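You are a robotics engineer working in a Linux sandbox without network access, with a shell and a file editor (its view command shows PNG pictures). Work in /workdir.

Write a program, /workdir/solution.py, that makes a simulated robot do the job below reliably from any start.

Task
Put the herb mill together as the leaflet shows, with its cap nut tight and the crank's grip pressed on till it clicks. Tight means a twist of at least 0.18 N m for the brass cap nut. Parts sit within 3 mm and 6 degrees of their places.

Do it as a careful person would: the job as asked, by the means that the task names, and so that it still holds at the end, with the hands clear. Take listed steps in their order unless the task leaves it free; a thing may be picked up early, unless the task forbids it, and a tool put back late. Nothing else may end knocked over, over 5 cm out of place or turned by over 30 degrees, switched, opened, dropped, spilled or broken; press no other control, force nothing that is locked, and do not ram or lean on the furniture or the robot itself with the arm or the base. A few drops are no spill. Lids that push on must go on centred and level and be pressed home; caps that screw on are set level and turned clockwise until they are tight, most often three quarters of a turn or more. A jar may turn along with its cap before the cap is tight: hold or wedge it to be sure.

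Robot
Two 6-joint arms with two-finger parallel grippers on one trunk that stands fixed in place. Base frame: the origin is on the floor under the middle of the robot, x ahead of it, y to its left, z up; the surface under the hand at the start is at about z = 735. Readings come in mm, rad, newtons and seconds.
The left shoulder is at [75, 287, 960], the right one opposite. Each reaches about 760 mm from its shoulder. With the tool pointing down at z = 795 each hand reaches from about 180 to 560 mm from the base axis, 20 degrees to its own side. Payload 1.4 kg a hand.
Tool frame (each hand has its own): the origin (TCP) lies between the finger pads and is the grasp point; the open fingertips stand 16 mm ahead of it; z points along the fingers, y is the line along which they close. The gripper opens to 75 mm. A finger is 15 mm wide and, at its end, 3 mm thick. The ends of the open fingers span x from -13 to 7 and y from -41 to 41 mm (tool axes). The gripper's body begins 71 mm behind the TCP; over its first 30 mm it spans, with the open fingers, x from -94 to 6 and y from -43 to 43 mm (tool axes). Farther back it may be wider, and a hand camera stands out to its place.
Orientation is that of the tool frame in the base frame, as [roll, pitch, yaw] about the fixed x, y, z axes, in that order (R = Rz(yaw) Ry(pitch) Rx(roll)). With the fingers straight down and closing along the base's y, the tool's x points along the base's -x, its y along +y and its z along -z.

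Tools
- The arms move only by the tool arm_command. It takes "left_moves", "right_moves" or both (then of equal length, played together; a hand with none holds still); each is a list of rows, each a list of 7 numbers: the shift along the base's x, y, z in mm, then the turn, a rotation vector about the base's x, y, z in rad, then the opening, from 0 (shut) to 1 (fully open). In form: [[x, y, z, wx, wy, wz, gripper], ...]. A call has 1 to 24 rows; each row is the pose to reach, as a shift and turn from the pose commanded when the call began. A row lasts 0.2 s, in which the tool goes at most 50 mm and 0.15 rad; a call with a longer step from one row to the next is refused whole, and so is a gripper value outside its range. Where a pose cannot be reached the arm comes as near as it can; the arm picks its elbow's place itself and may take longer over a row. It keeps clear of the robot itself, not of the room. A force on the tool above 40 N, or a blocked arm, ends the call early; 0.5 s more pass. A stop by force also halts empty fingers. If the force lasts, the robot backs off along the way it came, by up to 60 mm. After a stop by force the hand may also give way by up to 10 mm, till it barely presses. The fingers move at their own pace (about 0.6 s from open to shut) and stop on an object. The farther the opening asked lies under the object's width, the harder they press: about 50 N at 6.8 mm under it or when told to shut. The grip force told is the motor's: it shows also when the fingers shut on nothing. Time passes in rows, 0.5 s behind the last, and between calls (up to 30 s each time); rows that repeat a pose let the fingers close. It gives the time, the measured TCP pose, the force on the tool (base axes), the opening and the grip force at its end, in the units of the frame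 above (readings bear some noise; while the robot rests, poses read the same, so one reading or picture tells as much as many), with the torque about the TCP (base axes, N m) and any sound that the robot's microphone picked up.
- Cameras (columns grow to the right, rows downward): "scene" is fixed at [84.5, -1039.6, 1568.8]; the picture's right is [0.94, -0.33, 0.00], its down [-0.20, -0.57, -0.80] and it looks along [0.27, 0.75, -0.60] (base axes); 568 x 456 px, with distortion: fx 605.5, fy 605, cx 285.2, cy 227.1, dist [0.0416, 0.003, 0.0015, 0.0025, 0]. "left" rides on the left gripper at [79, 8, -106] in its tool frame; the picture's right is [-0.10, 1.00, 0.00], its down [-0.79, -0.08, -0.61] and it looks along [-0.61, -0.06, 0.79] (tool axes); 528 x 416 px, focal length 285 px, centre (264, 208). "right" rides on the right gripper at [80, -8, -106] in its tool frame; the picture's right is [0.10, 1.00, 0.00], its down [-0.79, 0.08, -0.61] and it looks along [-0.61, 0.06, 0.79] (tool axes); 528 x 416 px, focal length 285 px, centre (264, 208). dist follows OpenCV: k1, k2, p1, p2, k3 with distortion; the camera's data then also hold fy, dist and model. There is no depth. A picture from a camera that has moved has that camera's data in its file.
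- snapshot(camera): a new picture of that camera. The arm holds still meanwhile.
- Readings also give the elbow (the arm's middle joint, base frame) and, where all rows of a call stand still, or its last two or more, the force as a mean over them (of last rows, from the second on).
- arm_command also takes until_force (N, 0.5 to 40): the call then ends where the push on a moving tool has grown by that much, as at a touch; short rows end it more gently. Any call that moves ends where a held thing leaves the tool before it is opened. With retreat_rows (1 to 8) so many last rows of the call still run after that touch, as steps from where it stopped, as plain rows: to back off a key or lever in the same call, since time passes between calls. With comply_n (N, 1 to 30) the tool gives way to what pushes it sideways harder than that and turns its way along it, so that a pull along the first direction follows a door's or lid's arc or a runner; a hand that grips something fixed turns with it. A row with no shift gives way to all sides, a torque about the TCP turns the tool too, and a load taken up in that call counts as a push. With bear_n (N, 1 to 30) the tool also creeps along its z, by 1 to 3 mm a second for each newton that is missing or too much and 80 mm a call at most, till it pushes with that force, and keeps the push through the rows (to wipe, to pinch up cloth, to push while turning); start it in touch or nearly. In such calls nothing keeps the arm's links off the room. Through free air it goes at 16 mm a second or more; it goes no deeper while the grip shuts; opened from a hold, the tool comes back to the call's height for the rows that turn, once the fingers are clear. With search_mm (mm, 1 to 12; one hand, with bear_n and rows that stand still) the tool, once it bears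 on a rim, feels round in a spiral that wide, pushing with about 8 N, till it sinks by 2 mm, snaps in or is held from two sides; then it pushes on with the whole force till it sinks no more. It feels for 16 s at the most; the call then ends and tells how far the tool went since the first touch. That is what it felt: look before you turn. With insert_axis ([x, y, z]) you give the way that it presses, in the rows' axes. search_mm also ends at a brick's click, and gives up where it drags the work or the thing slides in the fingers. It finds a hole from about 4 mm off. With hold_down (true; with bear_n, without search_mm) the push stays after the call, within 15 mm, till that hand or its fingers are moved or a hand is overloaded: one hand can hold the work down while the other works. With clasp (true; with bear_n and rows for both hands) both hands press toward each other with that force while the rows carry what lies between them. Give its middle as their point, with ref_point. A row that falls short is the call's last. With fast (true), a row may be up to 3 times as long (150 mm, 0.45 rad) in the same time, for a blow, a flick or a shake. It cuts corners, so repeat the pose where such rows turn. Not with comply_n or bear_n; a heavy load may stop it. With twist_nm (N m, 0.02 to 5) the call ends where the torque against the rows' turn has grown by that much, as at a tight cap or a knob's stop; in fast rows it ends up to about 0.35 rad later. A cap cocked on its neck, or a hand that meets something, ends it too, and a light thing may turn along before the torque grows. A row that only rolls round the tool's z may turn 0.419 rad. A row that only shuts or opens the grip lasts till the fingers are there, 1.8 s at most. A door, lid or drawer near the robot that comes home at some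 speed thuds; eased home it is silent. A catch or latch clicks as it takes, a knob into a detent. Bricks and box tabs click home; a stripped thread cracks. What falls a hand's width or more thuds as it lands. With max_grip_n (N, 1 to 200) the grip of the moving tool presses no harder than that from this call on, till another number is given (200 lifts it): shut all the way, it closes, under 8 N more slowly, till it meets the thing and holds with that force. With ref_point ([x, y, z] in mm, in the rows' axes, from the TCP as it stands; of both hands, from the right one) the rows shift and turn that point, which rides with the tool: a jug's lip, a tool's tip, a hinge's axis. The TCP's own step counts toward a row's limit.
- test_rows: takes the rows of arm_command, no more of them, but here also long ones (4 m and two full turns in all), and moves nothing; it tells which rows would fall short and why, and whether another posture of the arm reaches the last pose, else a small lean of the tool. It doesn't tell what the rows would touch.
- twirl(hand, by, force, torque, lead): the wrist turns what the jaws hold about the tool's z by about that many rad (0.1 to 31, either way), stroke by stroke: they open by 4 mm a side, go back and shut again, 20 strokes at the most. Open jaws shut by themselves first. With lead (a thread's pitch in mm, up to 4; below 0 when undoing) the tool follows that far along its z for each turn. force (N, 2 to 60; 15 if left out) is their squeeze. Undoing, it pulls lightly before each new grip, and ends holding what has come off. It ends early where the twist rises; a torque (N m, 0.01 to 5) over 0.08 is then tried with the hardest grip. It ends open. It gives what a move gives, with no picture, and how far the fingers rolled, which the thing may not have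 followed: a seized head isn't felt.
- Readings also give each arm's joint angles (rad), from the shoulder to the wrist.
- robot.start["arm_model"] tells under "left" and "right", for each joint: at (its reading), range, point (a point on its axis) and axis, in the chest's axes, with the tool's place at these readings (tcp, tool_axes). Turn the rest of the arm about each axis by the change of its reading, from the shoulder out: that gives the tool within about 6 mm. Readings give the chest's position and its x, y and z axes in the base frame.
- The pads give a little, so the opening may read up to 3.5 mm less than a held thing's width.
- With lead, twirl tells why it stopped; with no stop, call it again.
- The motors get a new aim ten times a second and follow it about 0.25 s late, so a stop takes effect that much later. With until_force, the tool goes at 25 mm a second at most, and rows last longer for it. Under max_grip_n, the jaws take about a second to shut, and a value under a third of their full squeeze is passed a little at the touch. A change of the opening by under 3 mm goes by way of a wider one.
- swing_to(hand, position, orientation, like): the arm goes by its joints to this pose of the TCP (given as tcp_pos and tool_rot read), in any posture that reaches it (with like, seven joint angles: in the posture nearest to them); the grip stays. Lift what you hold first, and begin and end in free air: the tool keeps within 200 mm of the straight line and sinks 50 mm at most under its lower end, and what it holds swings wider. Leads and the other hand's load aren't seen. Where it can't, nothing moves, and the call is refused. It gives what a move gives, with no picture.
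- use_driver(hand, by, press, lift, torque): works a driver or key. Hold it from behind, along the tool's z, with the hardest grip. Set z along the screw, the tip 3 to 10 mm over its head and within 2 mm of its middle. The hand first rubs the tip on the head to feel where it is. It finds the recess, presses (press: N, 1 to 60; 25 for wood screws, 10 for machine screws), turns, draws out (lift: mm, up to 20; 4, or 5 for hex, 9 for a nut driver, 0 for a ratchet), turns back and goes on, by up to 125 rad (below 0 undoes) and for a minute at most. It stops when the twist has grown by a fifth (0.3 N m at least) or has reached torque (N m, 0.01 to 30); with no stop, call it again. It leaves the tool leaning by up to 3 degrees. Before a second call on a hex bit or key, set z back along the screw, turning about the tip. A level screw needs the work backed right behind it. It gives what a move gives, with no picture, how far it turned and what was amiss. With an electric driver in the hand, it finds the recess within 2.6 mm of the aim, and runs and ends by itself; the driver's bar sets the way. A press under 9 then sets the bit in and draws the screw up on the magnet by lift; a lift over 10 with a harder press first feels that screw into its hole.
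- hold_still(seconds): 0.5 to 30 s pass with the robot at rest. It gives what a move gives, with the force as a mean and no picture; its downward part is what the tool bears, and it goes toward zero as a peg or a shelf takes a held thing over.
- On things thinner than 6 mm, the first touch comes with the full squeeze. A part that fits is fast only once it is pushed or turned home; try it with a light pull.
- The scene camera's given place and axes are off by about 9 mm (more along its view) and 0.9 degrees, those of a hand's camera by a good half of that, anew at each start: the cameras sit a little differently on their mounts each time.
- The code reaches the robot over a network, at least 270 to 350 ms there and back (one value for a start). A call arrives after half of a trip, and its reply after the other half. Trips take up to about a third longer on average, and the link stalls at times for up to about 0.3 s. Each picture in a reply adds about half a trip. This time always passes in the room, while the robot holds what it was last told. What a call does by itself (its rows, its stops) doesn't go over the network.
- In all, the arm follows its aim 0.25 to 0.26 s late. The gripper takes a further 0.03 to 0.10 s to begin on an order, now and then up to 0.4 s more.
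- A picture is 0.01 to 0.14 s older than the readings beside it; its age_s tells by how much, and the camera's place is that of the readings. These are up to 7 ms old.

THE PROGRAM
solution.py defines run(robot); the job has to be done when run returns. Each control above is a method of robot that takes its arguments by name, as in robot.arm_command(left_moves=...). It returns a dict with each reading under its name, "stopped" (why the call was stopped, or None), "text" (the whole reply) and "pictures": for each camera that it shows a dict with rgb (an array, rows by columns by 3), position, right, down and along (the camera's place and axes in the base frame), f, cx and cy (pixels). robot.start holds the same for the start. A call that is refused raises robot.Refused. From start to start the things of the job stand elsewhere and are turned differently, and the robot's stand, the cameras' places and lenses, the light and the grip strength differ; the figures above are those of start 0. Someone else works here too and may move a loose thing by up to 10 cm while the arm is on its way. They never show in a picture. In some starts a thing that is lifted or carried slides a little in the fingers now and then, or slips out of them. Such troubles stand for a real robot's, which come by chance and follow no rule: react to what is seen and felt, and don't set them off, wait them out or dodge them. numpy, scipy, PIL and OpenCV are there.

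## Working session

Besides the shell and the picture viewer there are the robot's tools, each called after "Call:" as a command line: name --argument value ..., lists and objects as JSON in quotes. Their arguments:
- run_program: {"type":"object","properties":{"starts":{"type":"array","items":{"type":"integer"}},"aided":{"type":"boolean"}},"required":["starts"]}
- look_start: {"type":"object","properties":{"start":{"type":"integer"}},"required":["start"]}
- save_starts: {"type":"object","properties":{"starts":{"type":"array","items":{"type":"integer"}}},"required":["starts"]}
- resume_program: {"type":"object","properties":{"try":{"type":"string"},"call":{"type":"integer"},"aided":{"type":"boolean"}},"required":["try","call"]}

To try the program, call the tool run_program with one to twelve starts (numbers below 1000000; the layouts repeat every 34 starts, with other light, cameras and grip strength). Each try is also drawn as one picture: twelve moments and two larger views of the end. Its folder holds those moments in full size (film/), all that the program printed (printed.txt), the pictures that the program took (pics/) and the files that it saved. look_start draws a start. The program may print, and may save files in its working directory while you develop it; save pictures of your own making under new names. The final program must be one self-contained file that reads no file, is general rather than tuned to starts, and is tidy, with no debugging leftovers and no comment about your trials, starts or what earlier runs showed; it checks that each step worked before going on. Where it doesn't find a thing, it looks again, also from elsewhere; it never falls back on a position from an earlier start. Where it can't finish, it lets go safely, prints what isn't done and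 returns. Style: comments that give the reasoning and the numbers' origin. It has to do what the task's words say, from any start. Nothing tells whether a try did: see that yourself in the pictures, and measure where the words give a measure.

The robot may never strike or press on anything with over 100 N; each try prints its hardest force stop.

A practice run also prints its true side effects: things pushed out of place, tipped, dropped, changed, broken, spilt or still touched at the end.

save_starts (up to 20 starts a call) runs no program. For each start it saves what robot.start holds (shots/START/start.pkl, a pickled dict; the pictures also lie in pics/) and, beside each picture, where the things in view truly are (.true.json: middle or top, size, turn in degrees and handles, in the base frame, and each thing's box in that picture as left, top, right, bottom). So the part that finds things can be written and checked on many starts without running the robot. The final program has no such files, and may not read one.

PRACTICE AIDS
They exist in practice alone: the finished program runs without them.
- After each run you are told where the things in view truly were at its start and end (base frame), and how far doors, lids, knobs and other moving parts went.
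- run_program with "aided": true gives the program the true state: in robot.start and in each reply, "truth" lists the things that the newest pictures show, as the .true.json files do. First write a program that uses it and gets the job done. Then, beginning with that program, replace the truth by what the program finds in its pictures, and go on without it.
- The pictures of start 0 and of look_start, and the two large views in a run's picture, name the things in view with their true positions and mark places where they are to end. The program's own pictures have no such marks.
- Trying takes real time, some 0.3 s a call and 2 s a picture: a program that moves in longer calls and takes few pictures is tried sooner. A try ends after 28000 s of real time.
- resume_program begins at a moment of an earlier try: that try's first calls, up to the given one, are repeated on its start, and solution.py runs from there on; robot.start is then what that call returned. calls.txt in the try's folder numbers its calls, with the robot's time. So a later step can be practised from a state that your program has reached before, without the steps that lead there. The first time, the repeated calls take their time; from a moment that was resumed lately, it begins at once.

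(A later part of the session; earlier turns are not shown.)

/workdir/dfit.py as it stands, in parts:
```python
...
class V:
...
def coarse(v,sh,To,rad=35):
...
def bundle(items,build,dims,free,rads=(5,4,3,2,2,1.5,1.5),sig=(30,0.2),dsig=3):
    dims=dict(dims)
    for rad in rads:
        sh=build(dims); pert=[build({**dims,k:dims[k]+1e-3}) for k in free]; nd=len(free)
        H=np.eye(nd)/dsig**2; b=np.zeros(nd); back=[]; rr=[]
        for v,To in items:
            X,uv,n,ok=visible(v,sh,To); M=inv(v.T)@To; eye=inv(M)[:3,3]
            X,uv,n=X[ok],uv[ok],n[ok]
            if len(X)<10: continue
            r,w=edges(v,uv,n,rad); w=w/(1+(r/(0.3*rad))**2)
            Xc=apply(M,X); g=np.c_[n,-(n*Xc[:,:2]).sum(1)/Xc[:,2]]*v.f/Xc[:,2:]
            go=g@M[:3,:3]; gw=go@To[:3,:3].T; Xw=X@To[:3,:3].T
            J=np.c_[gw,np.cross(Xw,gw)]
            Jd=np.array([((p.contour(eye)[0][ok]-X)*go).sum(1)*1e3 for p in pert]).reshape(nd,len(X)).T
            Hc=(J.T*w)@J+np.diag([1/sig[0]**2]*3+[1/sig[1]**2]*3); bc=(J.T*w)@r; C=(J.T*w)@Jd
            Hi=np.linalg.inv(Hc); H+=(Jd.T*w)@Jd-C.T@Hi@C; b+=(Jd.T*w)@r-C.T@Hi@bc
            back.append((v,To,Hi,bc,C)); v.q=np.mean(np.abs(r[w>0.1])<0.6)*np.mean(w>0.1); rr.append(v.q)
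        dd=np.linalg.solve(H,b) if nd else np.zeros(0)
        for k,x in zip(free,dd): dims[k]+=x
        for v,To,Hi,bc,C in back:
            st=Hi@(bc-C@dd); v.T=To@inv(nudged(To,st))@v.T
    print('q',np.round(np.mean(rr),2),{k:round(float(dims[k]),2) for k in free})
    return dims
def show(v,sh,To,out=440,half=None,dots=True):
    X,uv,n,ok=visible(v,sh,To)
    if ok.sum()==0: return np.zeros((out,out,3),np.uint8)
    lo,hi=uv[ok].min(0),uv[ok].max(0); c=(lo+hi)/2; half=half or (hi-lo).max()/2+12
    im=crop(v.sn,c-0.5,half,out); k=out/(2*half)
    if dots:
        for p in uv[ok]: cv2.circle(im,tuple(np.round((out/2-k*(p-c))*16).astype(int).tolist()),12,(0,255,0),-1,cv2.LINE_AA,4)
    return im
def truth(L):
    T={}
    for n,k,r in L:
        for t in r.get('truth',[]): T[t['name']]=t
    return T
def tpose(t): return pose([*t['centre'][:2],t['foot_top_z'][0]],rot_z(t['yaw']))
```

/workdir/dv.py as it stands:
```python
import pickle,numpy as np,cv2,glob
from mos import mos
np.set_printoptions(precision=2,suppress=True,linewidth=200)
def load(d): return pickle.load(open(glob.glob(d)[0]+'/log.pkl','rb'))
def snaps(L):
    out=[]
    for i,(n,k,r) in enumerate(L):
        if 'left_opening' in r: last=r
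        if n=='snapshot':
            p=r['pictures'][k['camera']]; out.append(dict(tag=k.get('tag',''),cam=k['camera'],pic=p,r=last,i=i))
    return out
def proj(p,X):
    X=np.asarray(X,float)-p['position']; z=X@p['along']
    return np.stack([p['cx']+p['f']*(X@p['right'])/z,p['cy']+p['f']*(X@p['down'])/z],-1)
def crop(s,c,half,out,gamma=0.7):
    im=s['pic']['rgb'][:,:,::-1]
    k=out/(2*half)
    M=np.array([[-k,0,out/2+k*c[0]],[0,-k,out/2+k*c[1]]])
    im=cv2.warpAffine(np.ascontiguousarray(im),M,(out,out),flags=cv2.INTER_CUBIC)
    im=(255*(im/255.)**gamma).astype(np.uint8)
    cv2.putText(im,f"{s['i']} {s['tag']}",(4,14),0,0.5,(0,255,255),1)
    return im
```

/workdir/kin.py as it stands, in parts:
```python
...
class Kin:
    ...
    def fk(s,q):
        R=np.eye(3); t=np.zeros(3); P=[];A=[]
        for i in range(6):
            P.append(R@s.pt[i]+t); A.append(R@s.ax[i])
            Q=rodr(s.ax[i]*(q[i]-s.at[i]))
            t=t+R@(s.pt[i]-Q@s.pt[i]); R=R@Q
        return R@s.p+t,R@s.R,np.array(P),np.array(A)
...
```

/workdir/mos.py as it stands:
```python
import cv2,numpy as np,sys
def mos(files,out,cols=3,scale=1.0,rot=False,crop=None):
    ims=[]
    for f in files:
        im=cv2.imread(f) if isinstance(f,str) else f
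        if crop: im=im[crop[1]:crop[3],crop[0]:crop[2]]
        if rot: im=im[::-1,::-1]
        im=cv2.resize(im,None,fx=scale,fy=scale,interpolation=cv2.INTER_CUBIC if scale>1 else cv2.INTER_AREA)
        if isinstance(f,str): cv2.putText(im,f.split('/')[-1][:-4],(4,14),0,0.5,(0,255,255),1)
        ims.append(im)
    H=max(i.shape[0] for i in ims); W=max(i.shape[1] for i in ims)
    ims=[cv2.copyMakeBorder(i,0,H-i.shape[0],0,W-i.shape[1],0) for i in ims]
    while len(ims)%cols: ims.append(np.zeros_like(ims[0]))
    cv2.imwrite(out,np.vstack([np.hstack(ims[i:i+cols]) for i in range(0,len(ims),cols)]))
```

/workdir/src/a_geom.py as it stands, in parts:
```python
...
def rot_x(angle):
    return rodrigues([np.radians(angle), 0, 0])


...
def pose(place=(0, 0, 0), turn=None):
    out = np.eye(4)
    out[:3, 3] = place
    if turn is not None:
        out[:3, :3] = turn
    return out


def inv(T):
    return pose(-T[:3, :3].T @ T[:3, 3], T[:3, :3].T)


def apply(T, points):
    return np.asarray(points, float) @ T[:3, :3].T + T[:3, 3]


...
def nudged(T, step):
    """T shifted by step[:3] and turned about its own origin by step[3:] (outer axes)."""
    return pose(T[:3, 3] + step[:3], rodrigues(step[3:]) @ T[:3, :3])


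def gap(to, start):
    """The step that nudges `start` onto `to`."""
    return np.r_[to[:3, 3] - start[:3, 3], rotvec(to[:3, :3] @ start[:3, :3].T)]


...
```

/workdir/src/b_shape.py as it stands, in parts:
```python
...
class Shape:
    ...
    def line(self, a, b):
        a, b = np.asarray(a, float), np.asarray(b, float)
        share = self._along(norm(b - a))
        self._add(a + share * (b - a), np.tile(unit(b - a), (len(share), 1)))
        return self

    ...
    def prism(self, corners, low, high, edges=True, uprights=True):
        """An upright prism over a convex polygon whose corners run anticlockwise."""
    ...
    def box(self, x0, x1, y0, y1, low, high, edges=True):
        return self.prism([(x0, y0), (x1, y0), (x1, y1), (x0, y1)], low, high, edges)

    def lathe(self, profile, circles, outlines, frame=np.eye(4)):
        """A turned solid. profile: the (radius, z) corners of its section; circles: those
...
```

```bash
cd /workdir; export OPENBLAS_NUM_THREADS=1; cat > m4.py <<'E'
from dfit import *
from kin import Kin
import re
L=load('runs/007_start33'); d=L[0][2]; h='left'
K=Kin(d['arm_model'][h],np.array(d['chest position']),d['chest axes'])
lines=[l for l in open('runs/007_start33/printed.txt') if re.match(r'^[012] ',l)]
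R=[r for n,k,r in L if n=='arm_command'][-len(lines):]
U=[];T=[]
for l,r in zip(lines,R):
    u=np.array(re.findall(r'\[([^\]]*)\]',l)[2].split(),float)/1000
    q=np.array(r[h+'_joint angles'])[[0,1,3,4,5,6]]; p,_,P,A=K.fk(q)
    J=np.vstack([np.cross(A,p-P).T/1000,A.T]); T.append(-J.T@np.r_[r[h+'_force'],r[h+'_moment']]); U.append(u)
U=np.array(U);T=np.array(T)
for j in range(6):
    c=np.polyfit(U[:,j],T[:,j],1); print(j,c,np.std(T[:,j]-np.polyval(c,U[:,j])),np.percentile(U[:,j]*1000,[2,10,90,98]),np.percentile(T[:,j],[2,10,90,98]))
print(L[-1][2]['text'])
E
python3 m4.py
```

```text
0 [32.85  0.01] 0.20914901501882874 [-5.66 -4.31  5.28  6.05] [-0.44 -0.29  0.25  0.5 ]
1 [-27.14  -0.21] 0.5419474117767501 [-23.1  -20.38  14.29  15.62] [-1.29 -0.92  0.68  1.02]
2 [122.13   0.04] 0.7573070964484286 [-15.92 -13.8   13.1   16.8 ] [-2.84 -1.83  1.81  2.64]
3 [-143.29   -0.08] 0.7323957765711987 [-11.78  -9.76   6.59  10.09] [-2.28 -1.43  1.58  2.26]
4 [1.26 0.  ] 0.10456440149068319 [-9.94 -3.37  2.47  8.86] [-0.24 -0.12  0.13  0.19]
5 [ 7.41 -0.  ] 0.036727785582218835 [-8.2  -5.76  9.24 10.54] [-0.11 -0.07  0.07  0.11]
t: 186.0
left_tcp_pos: [340.2, 0.5, 882.6]
left_tool_rot: [3.138, 0.009, 2.299]
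left_force: [-0.4, 2.0, -0.1]
left_moment: [0.02, 0.02, -0.03]
left_opening: 75.0
left_gripper_force: 0.0
left_joint angles: [0.822, 0.757, 0.0, 1.166, 1.21, 1.573, -0.021]
left_elbow: [196.3, 152.0, 1153.2]
right_tcp_pos: [250.5, -401.2, 1000.1]
right_tool_rot: [-3.133, 0.007, 3.14]
right_force: [0.0, -0.3, 0.7]
right_moment: [-0.02, -0.01, -0.03]
right_opening: 75.1
right_gripper_force: 0.0
right_joint angles: [-0.403, -0.072, 0.0, 1.813, 1.389, 1.576, -0.403]
right_elbow: [61.6, -299.9, 1222.8]
left joints allow a turn about the tool's z of: [2.094, -2.094]
chest position: [-0.1, 0.0, 959.8]
chest axes: [[1.0, 0.0, 0.0], [0.0, 1.0, 0.0], [0.0, 0.0, 1.0]]
```

```bash
cd /workdir; python3 -c "
from dv import *
S=snaps(load('runs/006_start33'))+snaps(load('runs/006_start21'))+snaps(load('runs/006_start14'))
def sel(S,*n): return [s for s in S if s['tag'].startswith(n)]
def ctr(s): return (264,113)
A=[]
for n,half in (('cone',100),('crank 0',90),('red',100),('catch',105),('hopper',90)):
    x=sel(S,n)
    if n=='crank 0': x=[s for s in S if s['tag'].startswith('crank') and 'grip' not in s['tag']]
    x=sorted(x,key=lambda s:-int(s['tag'].split()[-1]))
    print(n,[s['tag'] for s in x])
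    A+=[crop(x[i],ctr(s:=x[i]),half,400) for i in (0,1,2,len(x)-1)]
mos(A,'v/a.png',4)
"
```

```text
cone ['cone burr 0 48', 'cone burr 50 35', 'cone burr 50 35', 'cone burr 50 35', 'cone burr -50 20', 'cone burr -50 20', 'cone burr 0 0', 'cone burr 0 0', 'cone burr 0 0']
crank 0 ['crank 0 48', 'crank 50 35', 'crank -50 20', 'crank -50 20', 'crank -50 20', 'crank 0 0', 'crank 0 0', 'crank 0 0']
red ['red hopper 0 48', 'red hopper 0 48', 'red hopper 0 48', 'red hopper 50 35', 'red hopper 50 35', 'red hopper 50 35', 'red hopper -50 20', 'red hopper -50 20', 'red hopper 0 0']
catch ['catch box 0 48', 'catch box 50 35', 'catch box 50 35', 'catch box 0 0']
hopper ['hopper lid 0 48', 'hopper lid 0 48', 'hopper lid 0 48', 'hopper lid 50 35', 'hopper lid 50 35', 'hopper lid 50 35', 'hopper lid -50 20', 'hopper lid -50 20', 'hopper lid -50 20', 'hopper lid 0 0']
```

View /workdir/v/a.png

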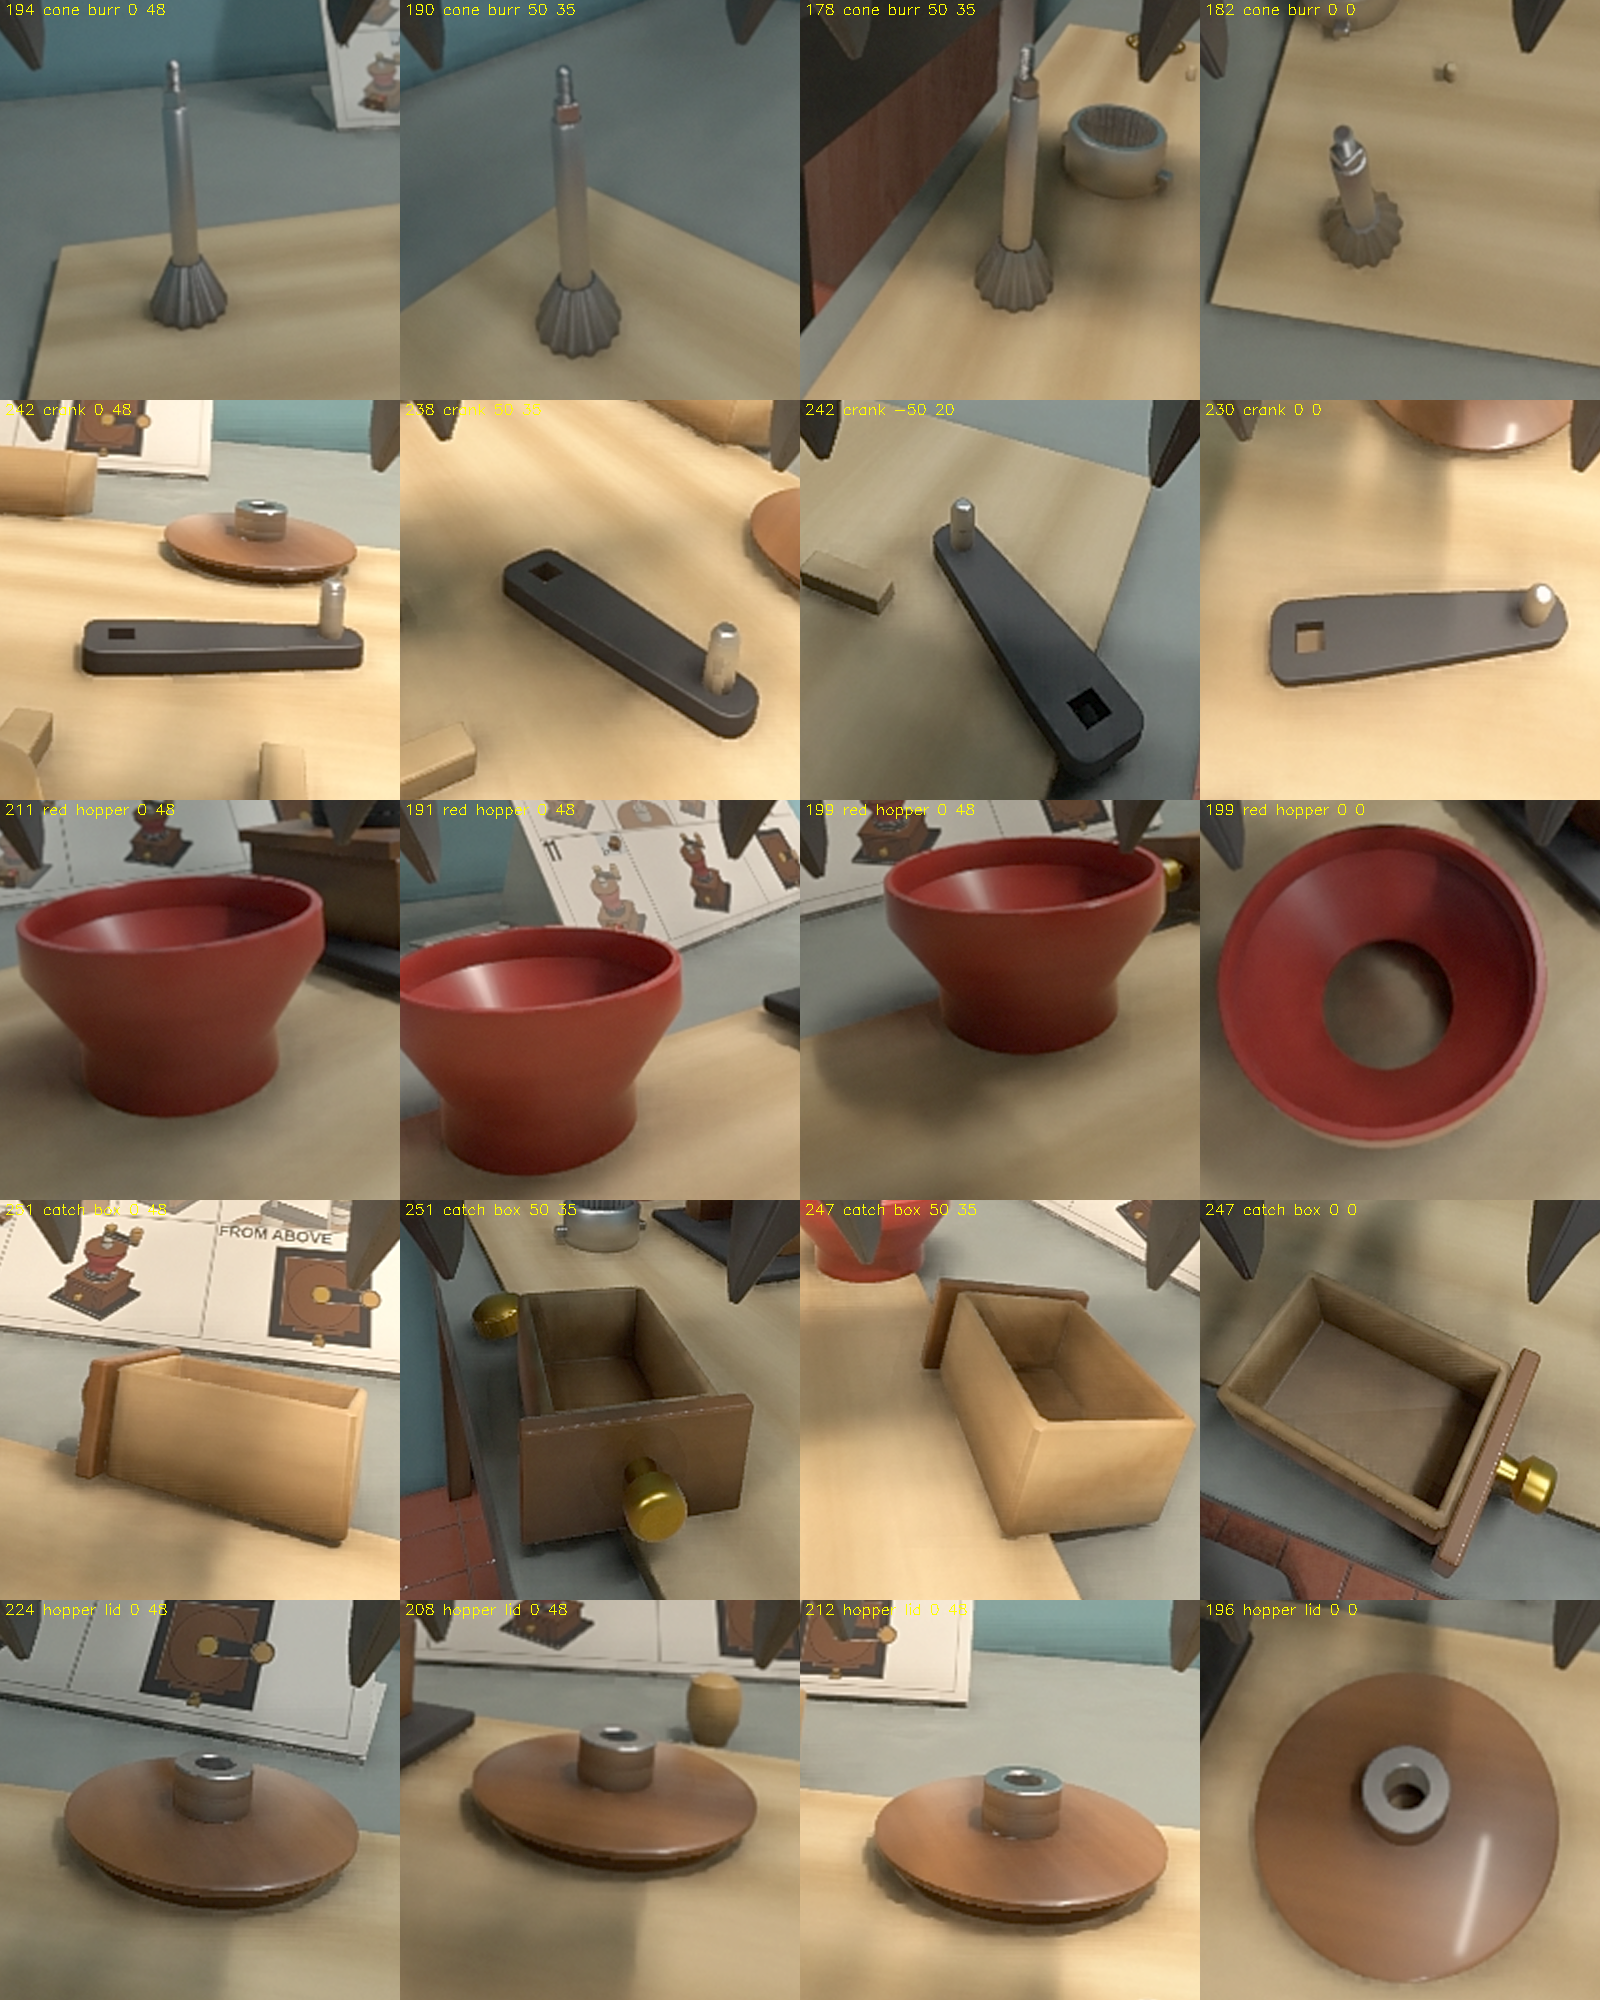

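```bash
cd /workdir; export OPENBLAS_NUM_THREADS=1; cat > m5.py <<'E'
from dfit import *
from kin import Kin
import sys
out=pickle.load(open('cal.pkl','rb'))
def design(K,r,h,T0):
    q=np.array(r[h+'_joint angles'])[[0,1,3,4,5,6]]
    p,R,P,Ax=K.fk(q); c=T0[:3,3]; Rc=T0[:3,:3]
    return np.hstack([np.vstack([np.cross(Ax,c-P).T,Ax.T]),np.block([[Rc,0*Rc],[0*Rc,Rc]])])
def dataset():
    items={}
    for st in (14,21,33):
        L=load(f'runs/006_start{st}'); d=L[0][2]; tr=truth(L)
        for h in ('left','right'):
            K=Kin(d['arm_model'][h],np.array(d['chest position']),d['chest axes'])
            O=[o for o in out if o['st']==st and o['h']==h and o['q']>0.75]
            W=np.array([1,1,1,200,200,200.])
            AA=np.vstack([design(K,o['r'],h,o['T0'])*W[:,None] for o in O]); y=np.concatenate([gap(o['T'],o['T0'])*W for o in O])
            pr=np.array([.03]*6+[4]*3+[.007]*3); x=np.linalg.solve(AA.T@AA+np.diag(1/pr**2),AA.T@y)
            for s in snaps(L):
                if s['cam']!=h or s['tag']=='cal': continue
                v=V(s); v.T=nudged(v.T0,design(K,s['r'],h,v.T0)@x); v.x=x; v.st=st
                name=' '.join(s['tag'].split()[:-2])
                if s['tag'].startswith('grip'): items.setdefault('fingers',[]).append(v); continue
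                t=[t for t in L[s['i']][2]['truth'] if t['name']==name]
                if t and t[0]['tilt']==0: items.setdefault(name,[]).append((v,tpose(t[0])))
    return items
def screen(d):
    d=SimpleNamespace(**d)
    return Shape(1).lathe([(d.rh,0),(d.R,0),(d.R,d.t),(d.ri,d.t),(d.ri,1),(d.r,1),(d.r,d.H),(d.rh,d.H)],[1,2,3,6,7],[5])
def ring(d):
    d=SimpleNamespace(**d)
    s=Shape(1).lathe([(d.ri,0),(d.R,0),(d.R,d.h1),(d.rt,d.H),(d.ri,d.H)],[1,3,4],[1,2])
    return s.box(d.R-1,d.L,-d.w,d.w,d.z0,d.z1).box(-d.L,1-d.R,-d.w,d.w,d.z0,d.z1)
def cone(d):
    d=SimpleNamespace(**d)
    s=Shape(1).lathe([(0,0),(d.R,0),(d.rc,d.zc),(d.r,d.zc),(d.r,d.zs),(d.rt,d.zs),(d.rt,d.zq),(d.rt,d.H-2),(d.re,d.H),(0,d.H)],[1,2,4,8],[1,3,6,7])
    return s.box(-d.a,d.a,-d.a,d.a,d.zs,d.zq)
def hopper(d):
    d=SimpleNamespace(**d)
    return Shape().lathe([(d.rb-3,0),(d.rb,0),(d.rb,d.z1),(d.R,d.z2),(d.R,d.H),(d.ri,d.H),(d.ri,d.z3),(d.rh,d.z4)],[1,4,5,7],[1,2,3])
def lid(d):
    d=SimpleNamespace(**d)
    return Shape().lathe([(d.rh,0),(d.rb,0),(d.rb,d.z1-1),(d.R,d.z1),(d.r,d.z2),(d.r,d.H),(d.rh,d.H)],[1,3,4,5,6],[4])
def spacer(d):
    d=SimpleNamespace(**d)
    return Shape(1).lathe([(d.rh,0),(d.R,0),(d.R,d.H),(d.rh,d.H)],[1,2,3],[1])
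def nut(d):
    d=SimpleNamespace(**d)
    return Shape(1).lathe([(0,0),(d.R,0),(d.R,d.z1),(9,d.z2),(4.5,d.z3),(0,d.H)],[1,2],[1,2,3])
def grip(d):
    d=SimpleNamespace(**d)
    return Shape(1).lathe([(0,0),(d.r0,0),(d.r1,6),(d.r2,12),(d.r3,18),(d.r4,24),(d.r5,d.z5),(5,d.z6),(0,35)],[1,6],[1,2,3,4,5,6])
def crank(d):
    d=SimpleNamespace(**d); s=Shape(1)
    half=[(d.x0,-d.w+3),(d.x0+3,-d.w),(d.x1,-d.w),(d.xp,-d.e),(d.xp+0.55*d.l,-d.e*0.83),(d.xp+d.l,-d.e*0.3)]
    s.prism(half+[(x,-y) for x,y in half[::-1]],0,d.t,uprights=False)
    c=[(d.xh+x*d.a,y*d.a,d.t) for x,y in ((1,1),(-1,1),(-1,-1),(1,-1))]
    for i in range(4): s.line(c[i],c[i-1])
    return s.lathe([(0,d.t),(d.rp,d.t),(d.rp,d.H-2.5),(d.re,d.H),(0,d.H)],[1,3],[1,2],pose([d.xp,0,0]))
def cbox(d):
    d=SimpleNamespace(**d); s=Shape()
    for a in ((-d.w,-d.wi,d.yf,d.yb),(d.wi,d.w,d.yf,d.yb),(-d.w,d.w,d.ybi,d.yb),(-d.w,d.w,d.yf,d.yfi)): s.box(*a,0,d.h,False)
    for w,y0,y1,z in ((d.w,d.yf,d.yb,0),(d.w,d.yf,d.yb,d.h),(d.wi,d.yfi,d.ybi,d.h),(d.wi,d.yfi,d.ybi,d.fl)):
        c=[(-w,y0,z),(w,y0,z),(w,y1,z),(-w,y1,z)]
        for i in range(4): s.line(c[i],c[i-1])
    for x in (-1,1): s.line([x*d.w,d.yb,0],[x*d.w,d.yb,d.h])
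    s.box(-d.W,d.W,d.yp,d.yf,d.z0,d.H)
    return s.lathe([(0,0),(d.rn,0),(d.rn,d.k1),(d.rk,d.k2),(d.rk,d.k3),(0,d.k3)],[4],[1,2,3],pose([0,d.yp,d.zk],rot_x(90)))
P={'brass screen':(screen,dict(rh=4.4,R=27.3,t=2.5,ri=24.5,r=8.5,H=14),[]),
'ring burr':(ring,dict(ri=21.5,R=27.8,h1=25,rt=25.5,H=30,L=34.5,w=4,z0=10,z1=16),[]),
'cone burr':(cone,dict(R=16,rc=8,zc=22,r=6,zs=91,rt=3,zq=98,H=111,re=2,a=4),[]),
'red hopper':(hopper,dict(rb=32,z1=14,R=47,z2=41,H=51,ri=44,z3=42,rh=21,z4=14),['z3']),
'hopper lid':(lid,dict(rh=6.5,rb=42,z1=7,R=47.3,r=12,z2=13,H=25),[]),
'white spacer':(spacer,dict(rh=6.5,R=11,H=14),[]),
'brass cap nut':(nut,dict(R=13.3,z1=14,z2=17.5,z3=19.2,H=19.6),['H']),
'crank grip':(grip,dict(r0=8,r1=11,r2=13,r3=14,r4=13.5,r5=11,z5=32,z6=34.5),[]),
'crank':(crank,dict(x0=-45,w=12,x1=-20,xp=37,e=8,l=8,t=7,xh=-33,a=4.4,rp=4,H=26,re=2.5),['x0']),
'catch box':(cbox,dict(w=27.5,wi=24,yf=-28,yb=53.5,ybi=50,yfi=-24,h=36,fl=3,W=34,yp=-34,z0=0.5,H=39,rn=4,k1=8,rk=8.5,k2=11,k3=19.5,zk=20),['yb'])}
if __name__=='__main__':
    I=dataset(); ims=[]
    for n,(b,D,fix) in P.items():
        it=I[n]; print(n,len(it)); sh=b(D)
        for v,To in it:
            T=v.T.copy(); coarse(v,sh,To,20)
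            c=apply(inv(v.T),To[:3,3]); v.T=pose(To[:3,3]-T[:3,:3]@c,T[:3,:3])
        free=[k for k in D if k not in fix]
        D=bundle(it,b,D,[],(4,3,3),sig=(0.3,0.002))
        D=bundle(it,b,D,free,(4,4,3,3,2.5,2,2,1.5,1.5),sig=(0.15,0.001),dsig=0.5)
        ims+=[show(v,b(D),To,330) for v,To in (it[0],it[-2],it[len(it)//2])]
    mos(ims,'v/a.png',6)
E
time python3 m5.py
```

```text
brass screen 9
q 0.62 {}
q 0.77 {'rh': 4.55, 'R': 27.22, 't': 2.67, 'ri': 24.09, 'r': 8.77, 'H': 14.02}
ring burr 10
q 0.5 {}
q 0.71 {'ri': 22.01, 'R': 27.36, 'h1': 27.23, 'rt': 25.8, 'H': 29.5, 'L': 33.65, 'w': 3.27, 'z0': 7.99, 'z1': 13.07}
cone burr 9
q 0.52 {}Traceback (most recent call last):
  File "/workdir/m5.py", line 88, in <module>
    D=bundle(it,b,D,free,(4,4,3,3,2.5,2,2,1.5,1.5),sig=(0.15,0.001),dsig=0.5)
  File "/workdir/dfit.py", line 68, in bundle
    Jd=np.array([((p.contour(eye)[0][ok]-X)*go).sum(1)*1e3 for p in pert]).reshape(nd,len(X)).T
                   ~~~~~~~~~~~~~~~~~^^^^
IndexError: boolean index did not match indexed array along axis 0; size of axis is 506 but size of corresponding boolean axis is 505

real	0m5.596s
user	0m5.066s
sys	0m0.476s
```

View /workdir/v/a.png

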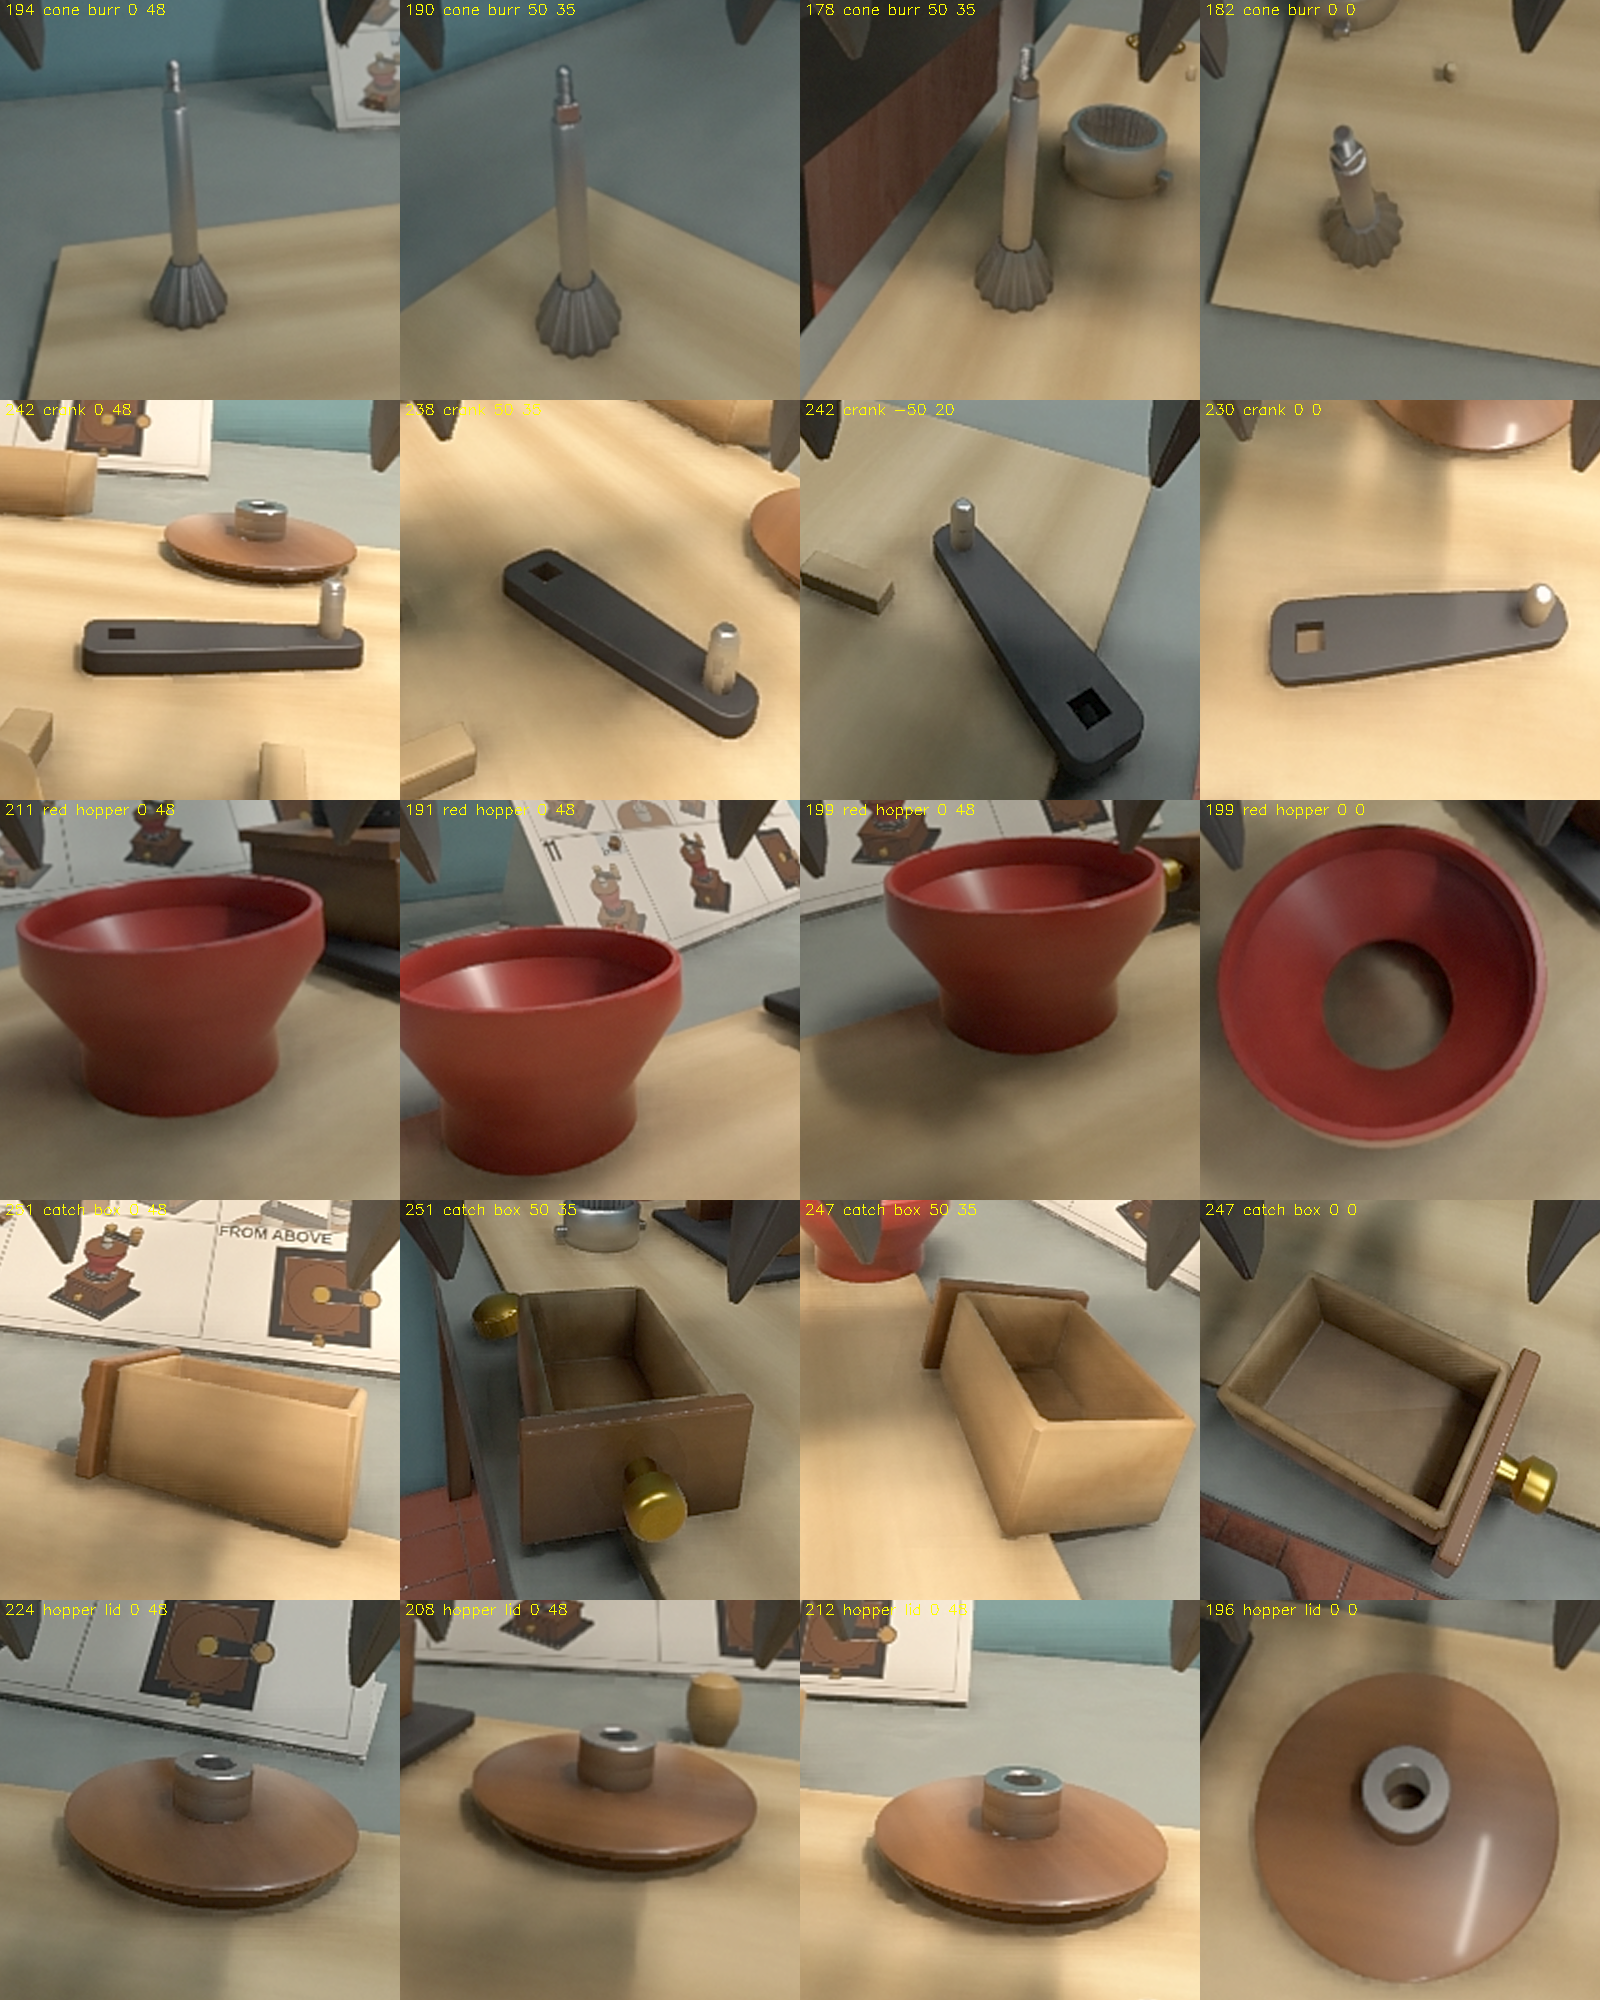

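```bash
cd /workdir; export OPENBLAS_NUM_THREADS=1; sed -i 's/dims\[k\]+1e-3/dims[k]+1e-6/; s/sum(1)\*1e3 for p/sum(1)*1e6 for p/' dfit.py; time python3 m5.py && cp v/a.png v/c.png
```

```text
brass screen 9
q 0.62 {}
q 0.77 {'rh': 4.55, 'R': 27.22, 't': 2.67, 'ri': 24.09, 'r': 8.77, 'H': 14.02}
ring burr 10
q 0.5 {}
q 0.71 {'ri': 22.01, 'R': 27.36, 'h1': 27.23, 'rt': 25.8, 'H': 29.5, 'L': 33.65, 'w': 3.27, 'z0': 7.98, 'z1': 13.06}
cone burr 9
q 0.52 {}
q 0.74 {'R': 17.11, 'rc': 7.76, 'zc': 20.9, 'r': 5.79, 'zs': 89.42, 'rt': 2.59, 'zq': 96.66, 'H': 109.79, 're': 2.45, 'a': 3.92}
red hopper 9
q 0.44 {}
q 0.65 {'rb': 31.57, 'z1': 14.23, 'R': 46.81, 'z2': 37.68, 'H': 51.2, 'ri': 44.35, 'rh': 22.15, 'z4': 14.21}
hopper lid 10
q 0.46 {}
q 0.64 {'rh': 6.33, 'rb': 41.65, 'z1': 7.03, 'R': 47.24, 'r': 12.39, 'z2': 11.04, 'H': 24.09}
white spacer 9
q 0.8 {}
q 0.82 {'rh': 6.51, 'R': 11.07, 'H': 13.83}
brass cap nut 3
q 0.57 {}
q 0.65 {'R': 13.17, 'z1': 13.44, 'z2': 16.9, 'z3': 19.2}
crank grip 10
q 0.49 {}
q 0.83 {'r0': 8.24, 'r1': 10.28, 'r2': 12.89, 'r3': 13.31, 'r4': 13.49, 'r5': 11.67, 'z5': 31.19, 'z6': 35.65}
crank 8
q 0.72 {}
q 0.82 {'w': 11.94, 'x1': -20.24, 'xp': 36.5, 'e': 8.5, 'l': 10.97, 't': 7.03, 'xh': -33.15, 'a': 4.32, 'rp': 4.0, 'H': 25.83, 're': 2.84}
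catch box 2
q 0.5 {}
q 0.72 {'w': 27.16, 'wi': 23.84, 'yf': -27.97, 'ybi': 51.41, 'yfi': -23.02, 'h': 36.01, 'fl': 1.96, 'W': 33.55, 'yp': -33.89, 'z0': -0.05, 'H': 39.67, 'rn': 4.7, 'k1': 7.39, 'rk': 7.96, 'k2': 9.98, 'k3': 19.21, 'zk': 20.25}/workdir/dfit.py:40: RuntimeWarning: Mean of empty slice.
  m=uv[ok].mean(0); a=np.r_[(m-v.c)/v.f,1]; b=np.r_[(m+[x-rad,y-rad]-v.c)/v.f,1]
numpy/_core/_methods.py:136: RuntimeWarning: invalid value encountered in divide
  ret = um.true_divide(

real	0m13.174s
user	0m12.422s
sys	0m0.764s
```

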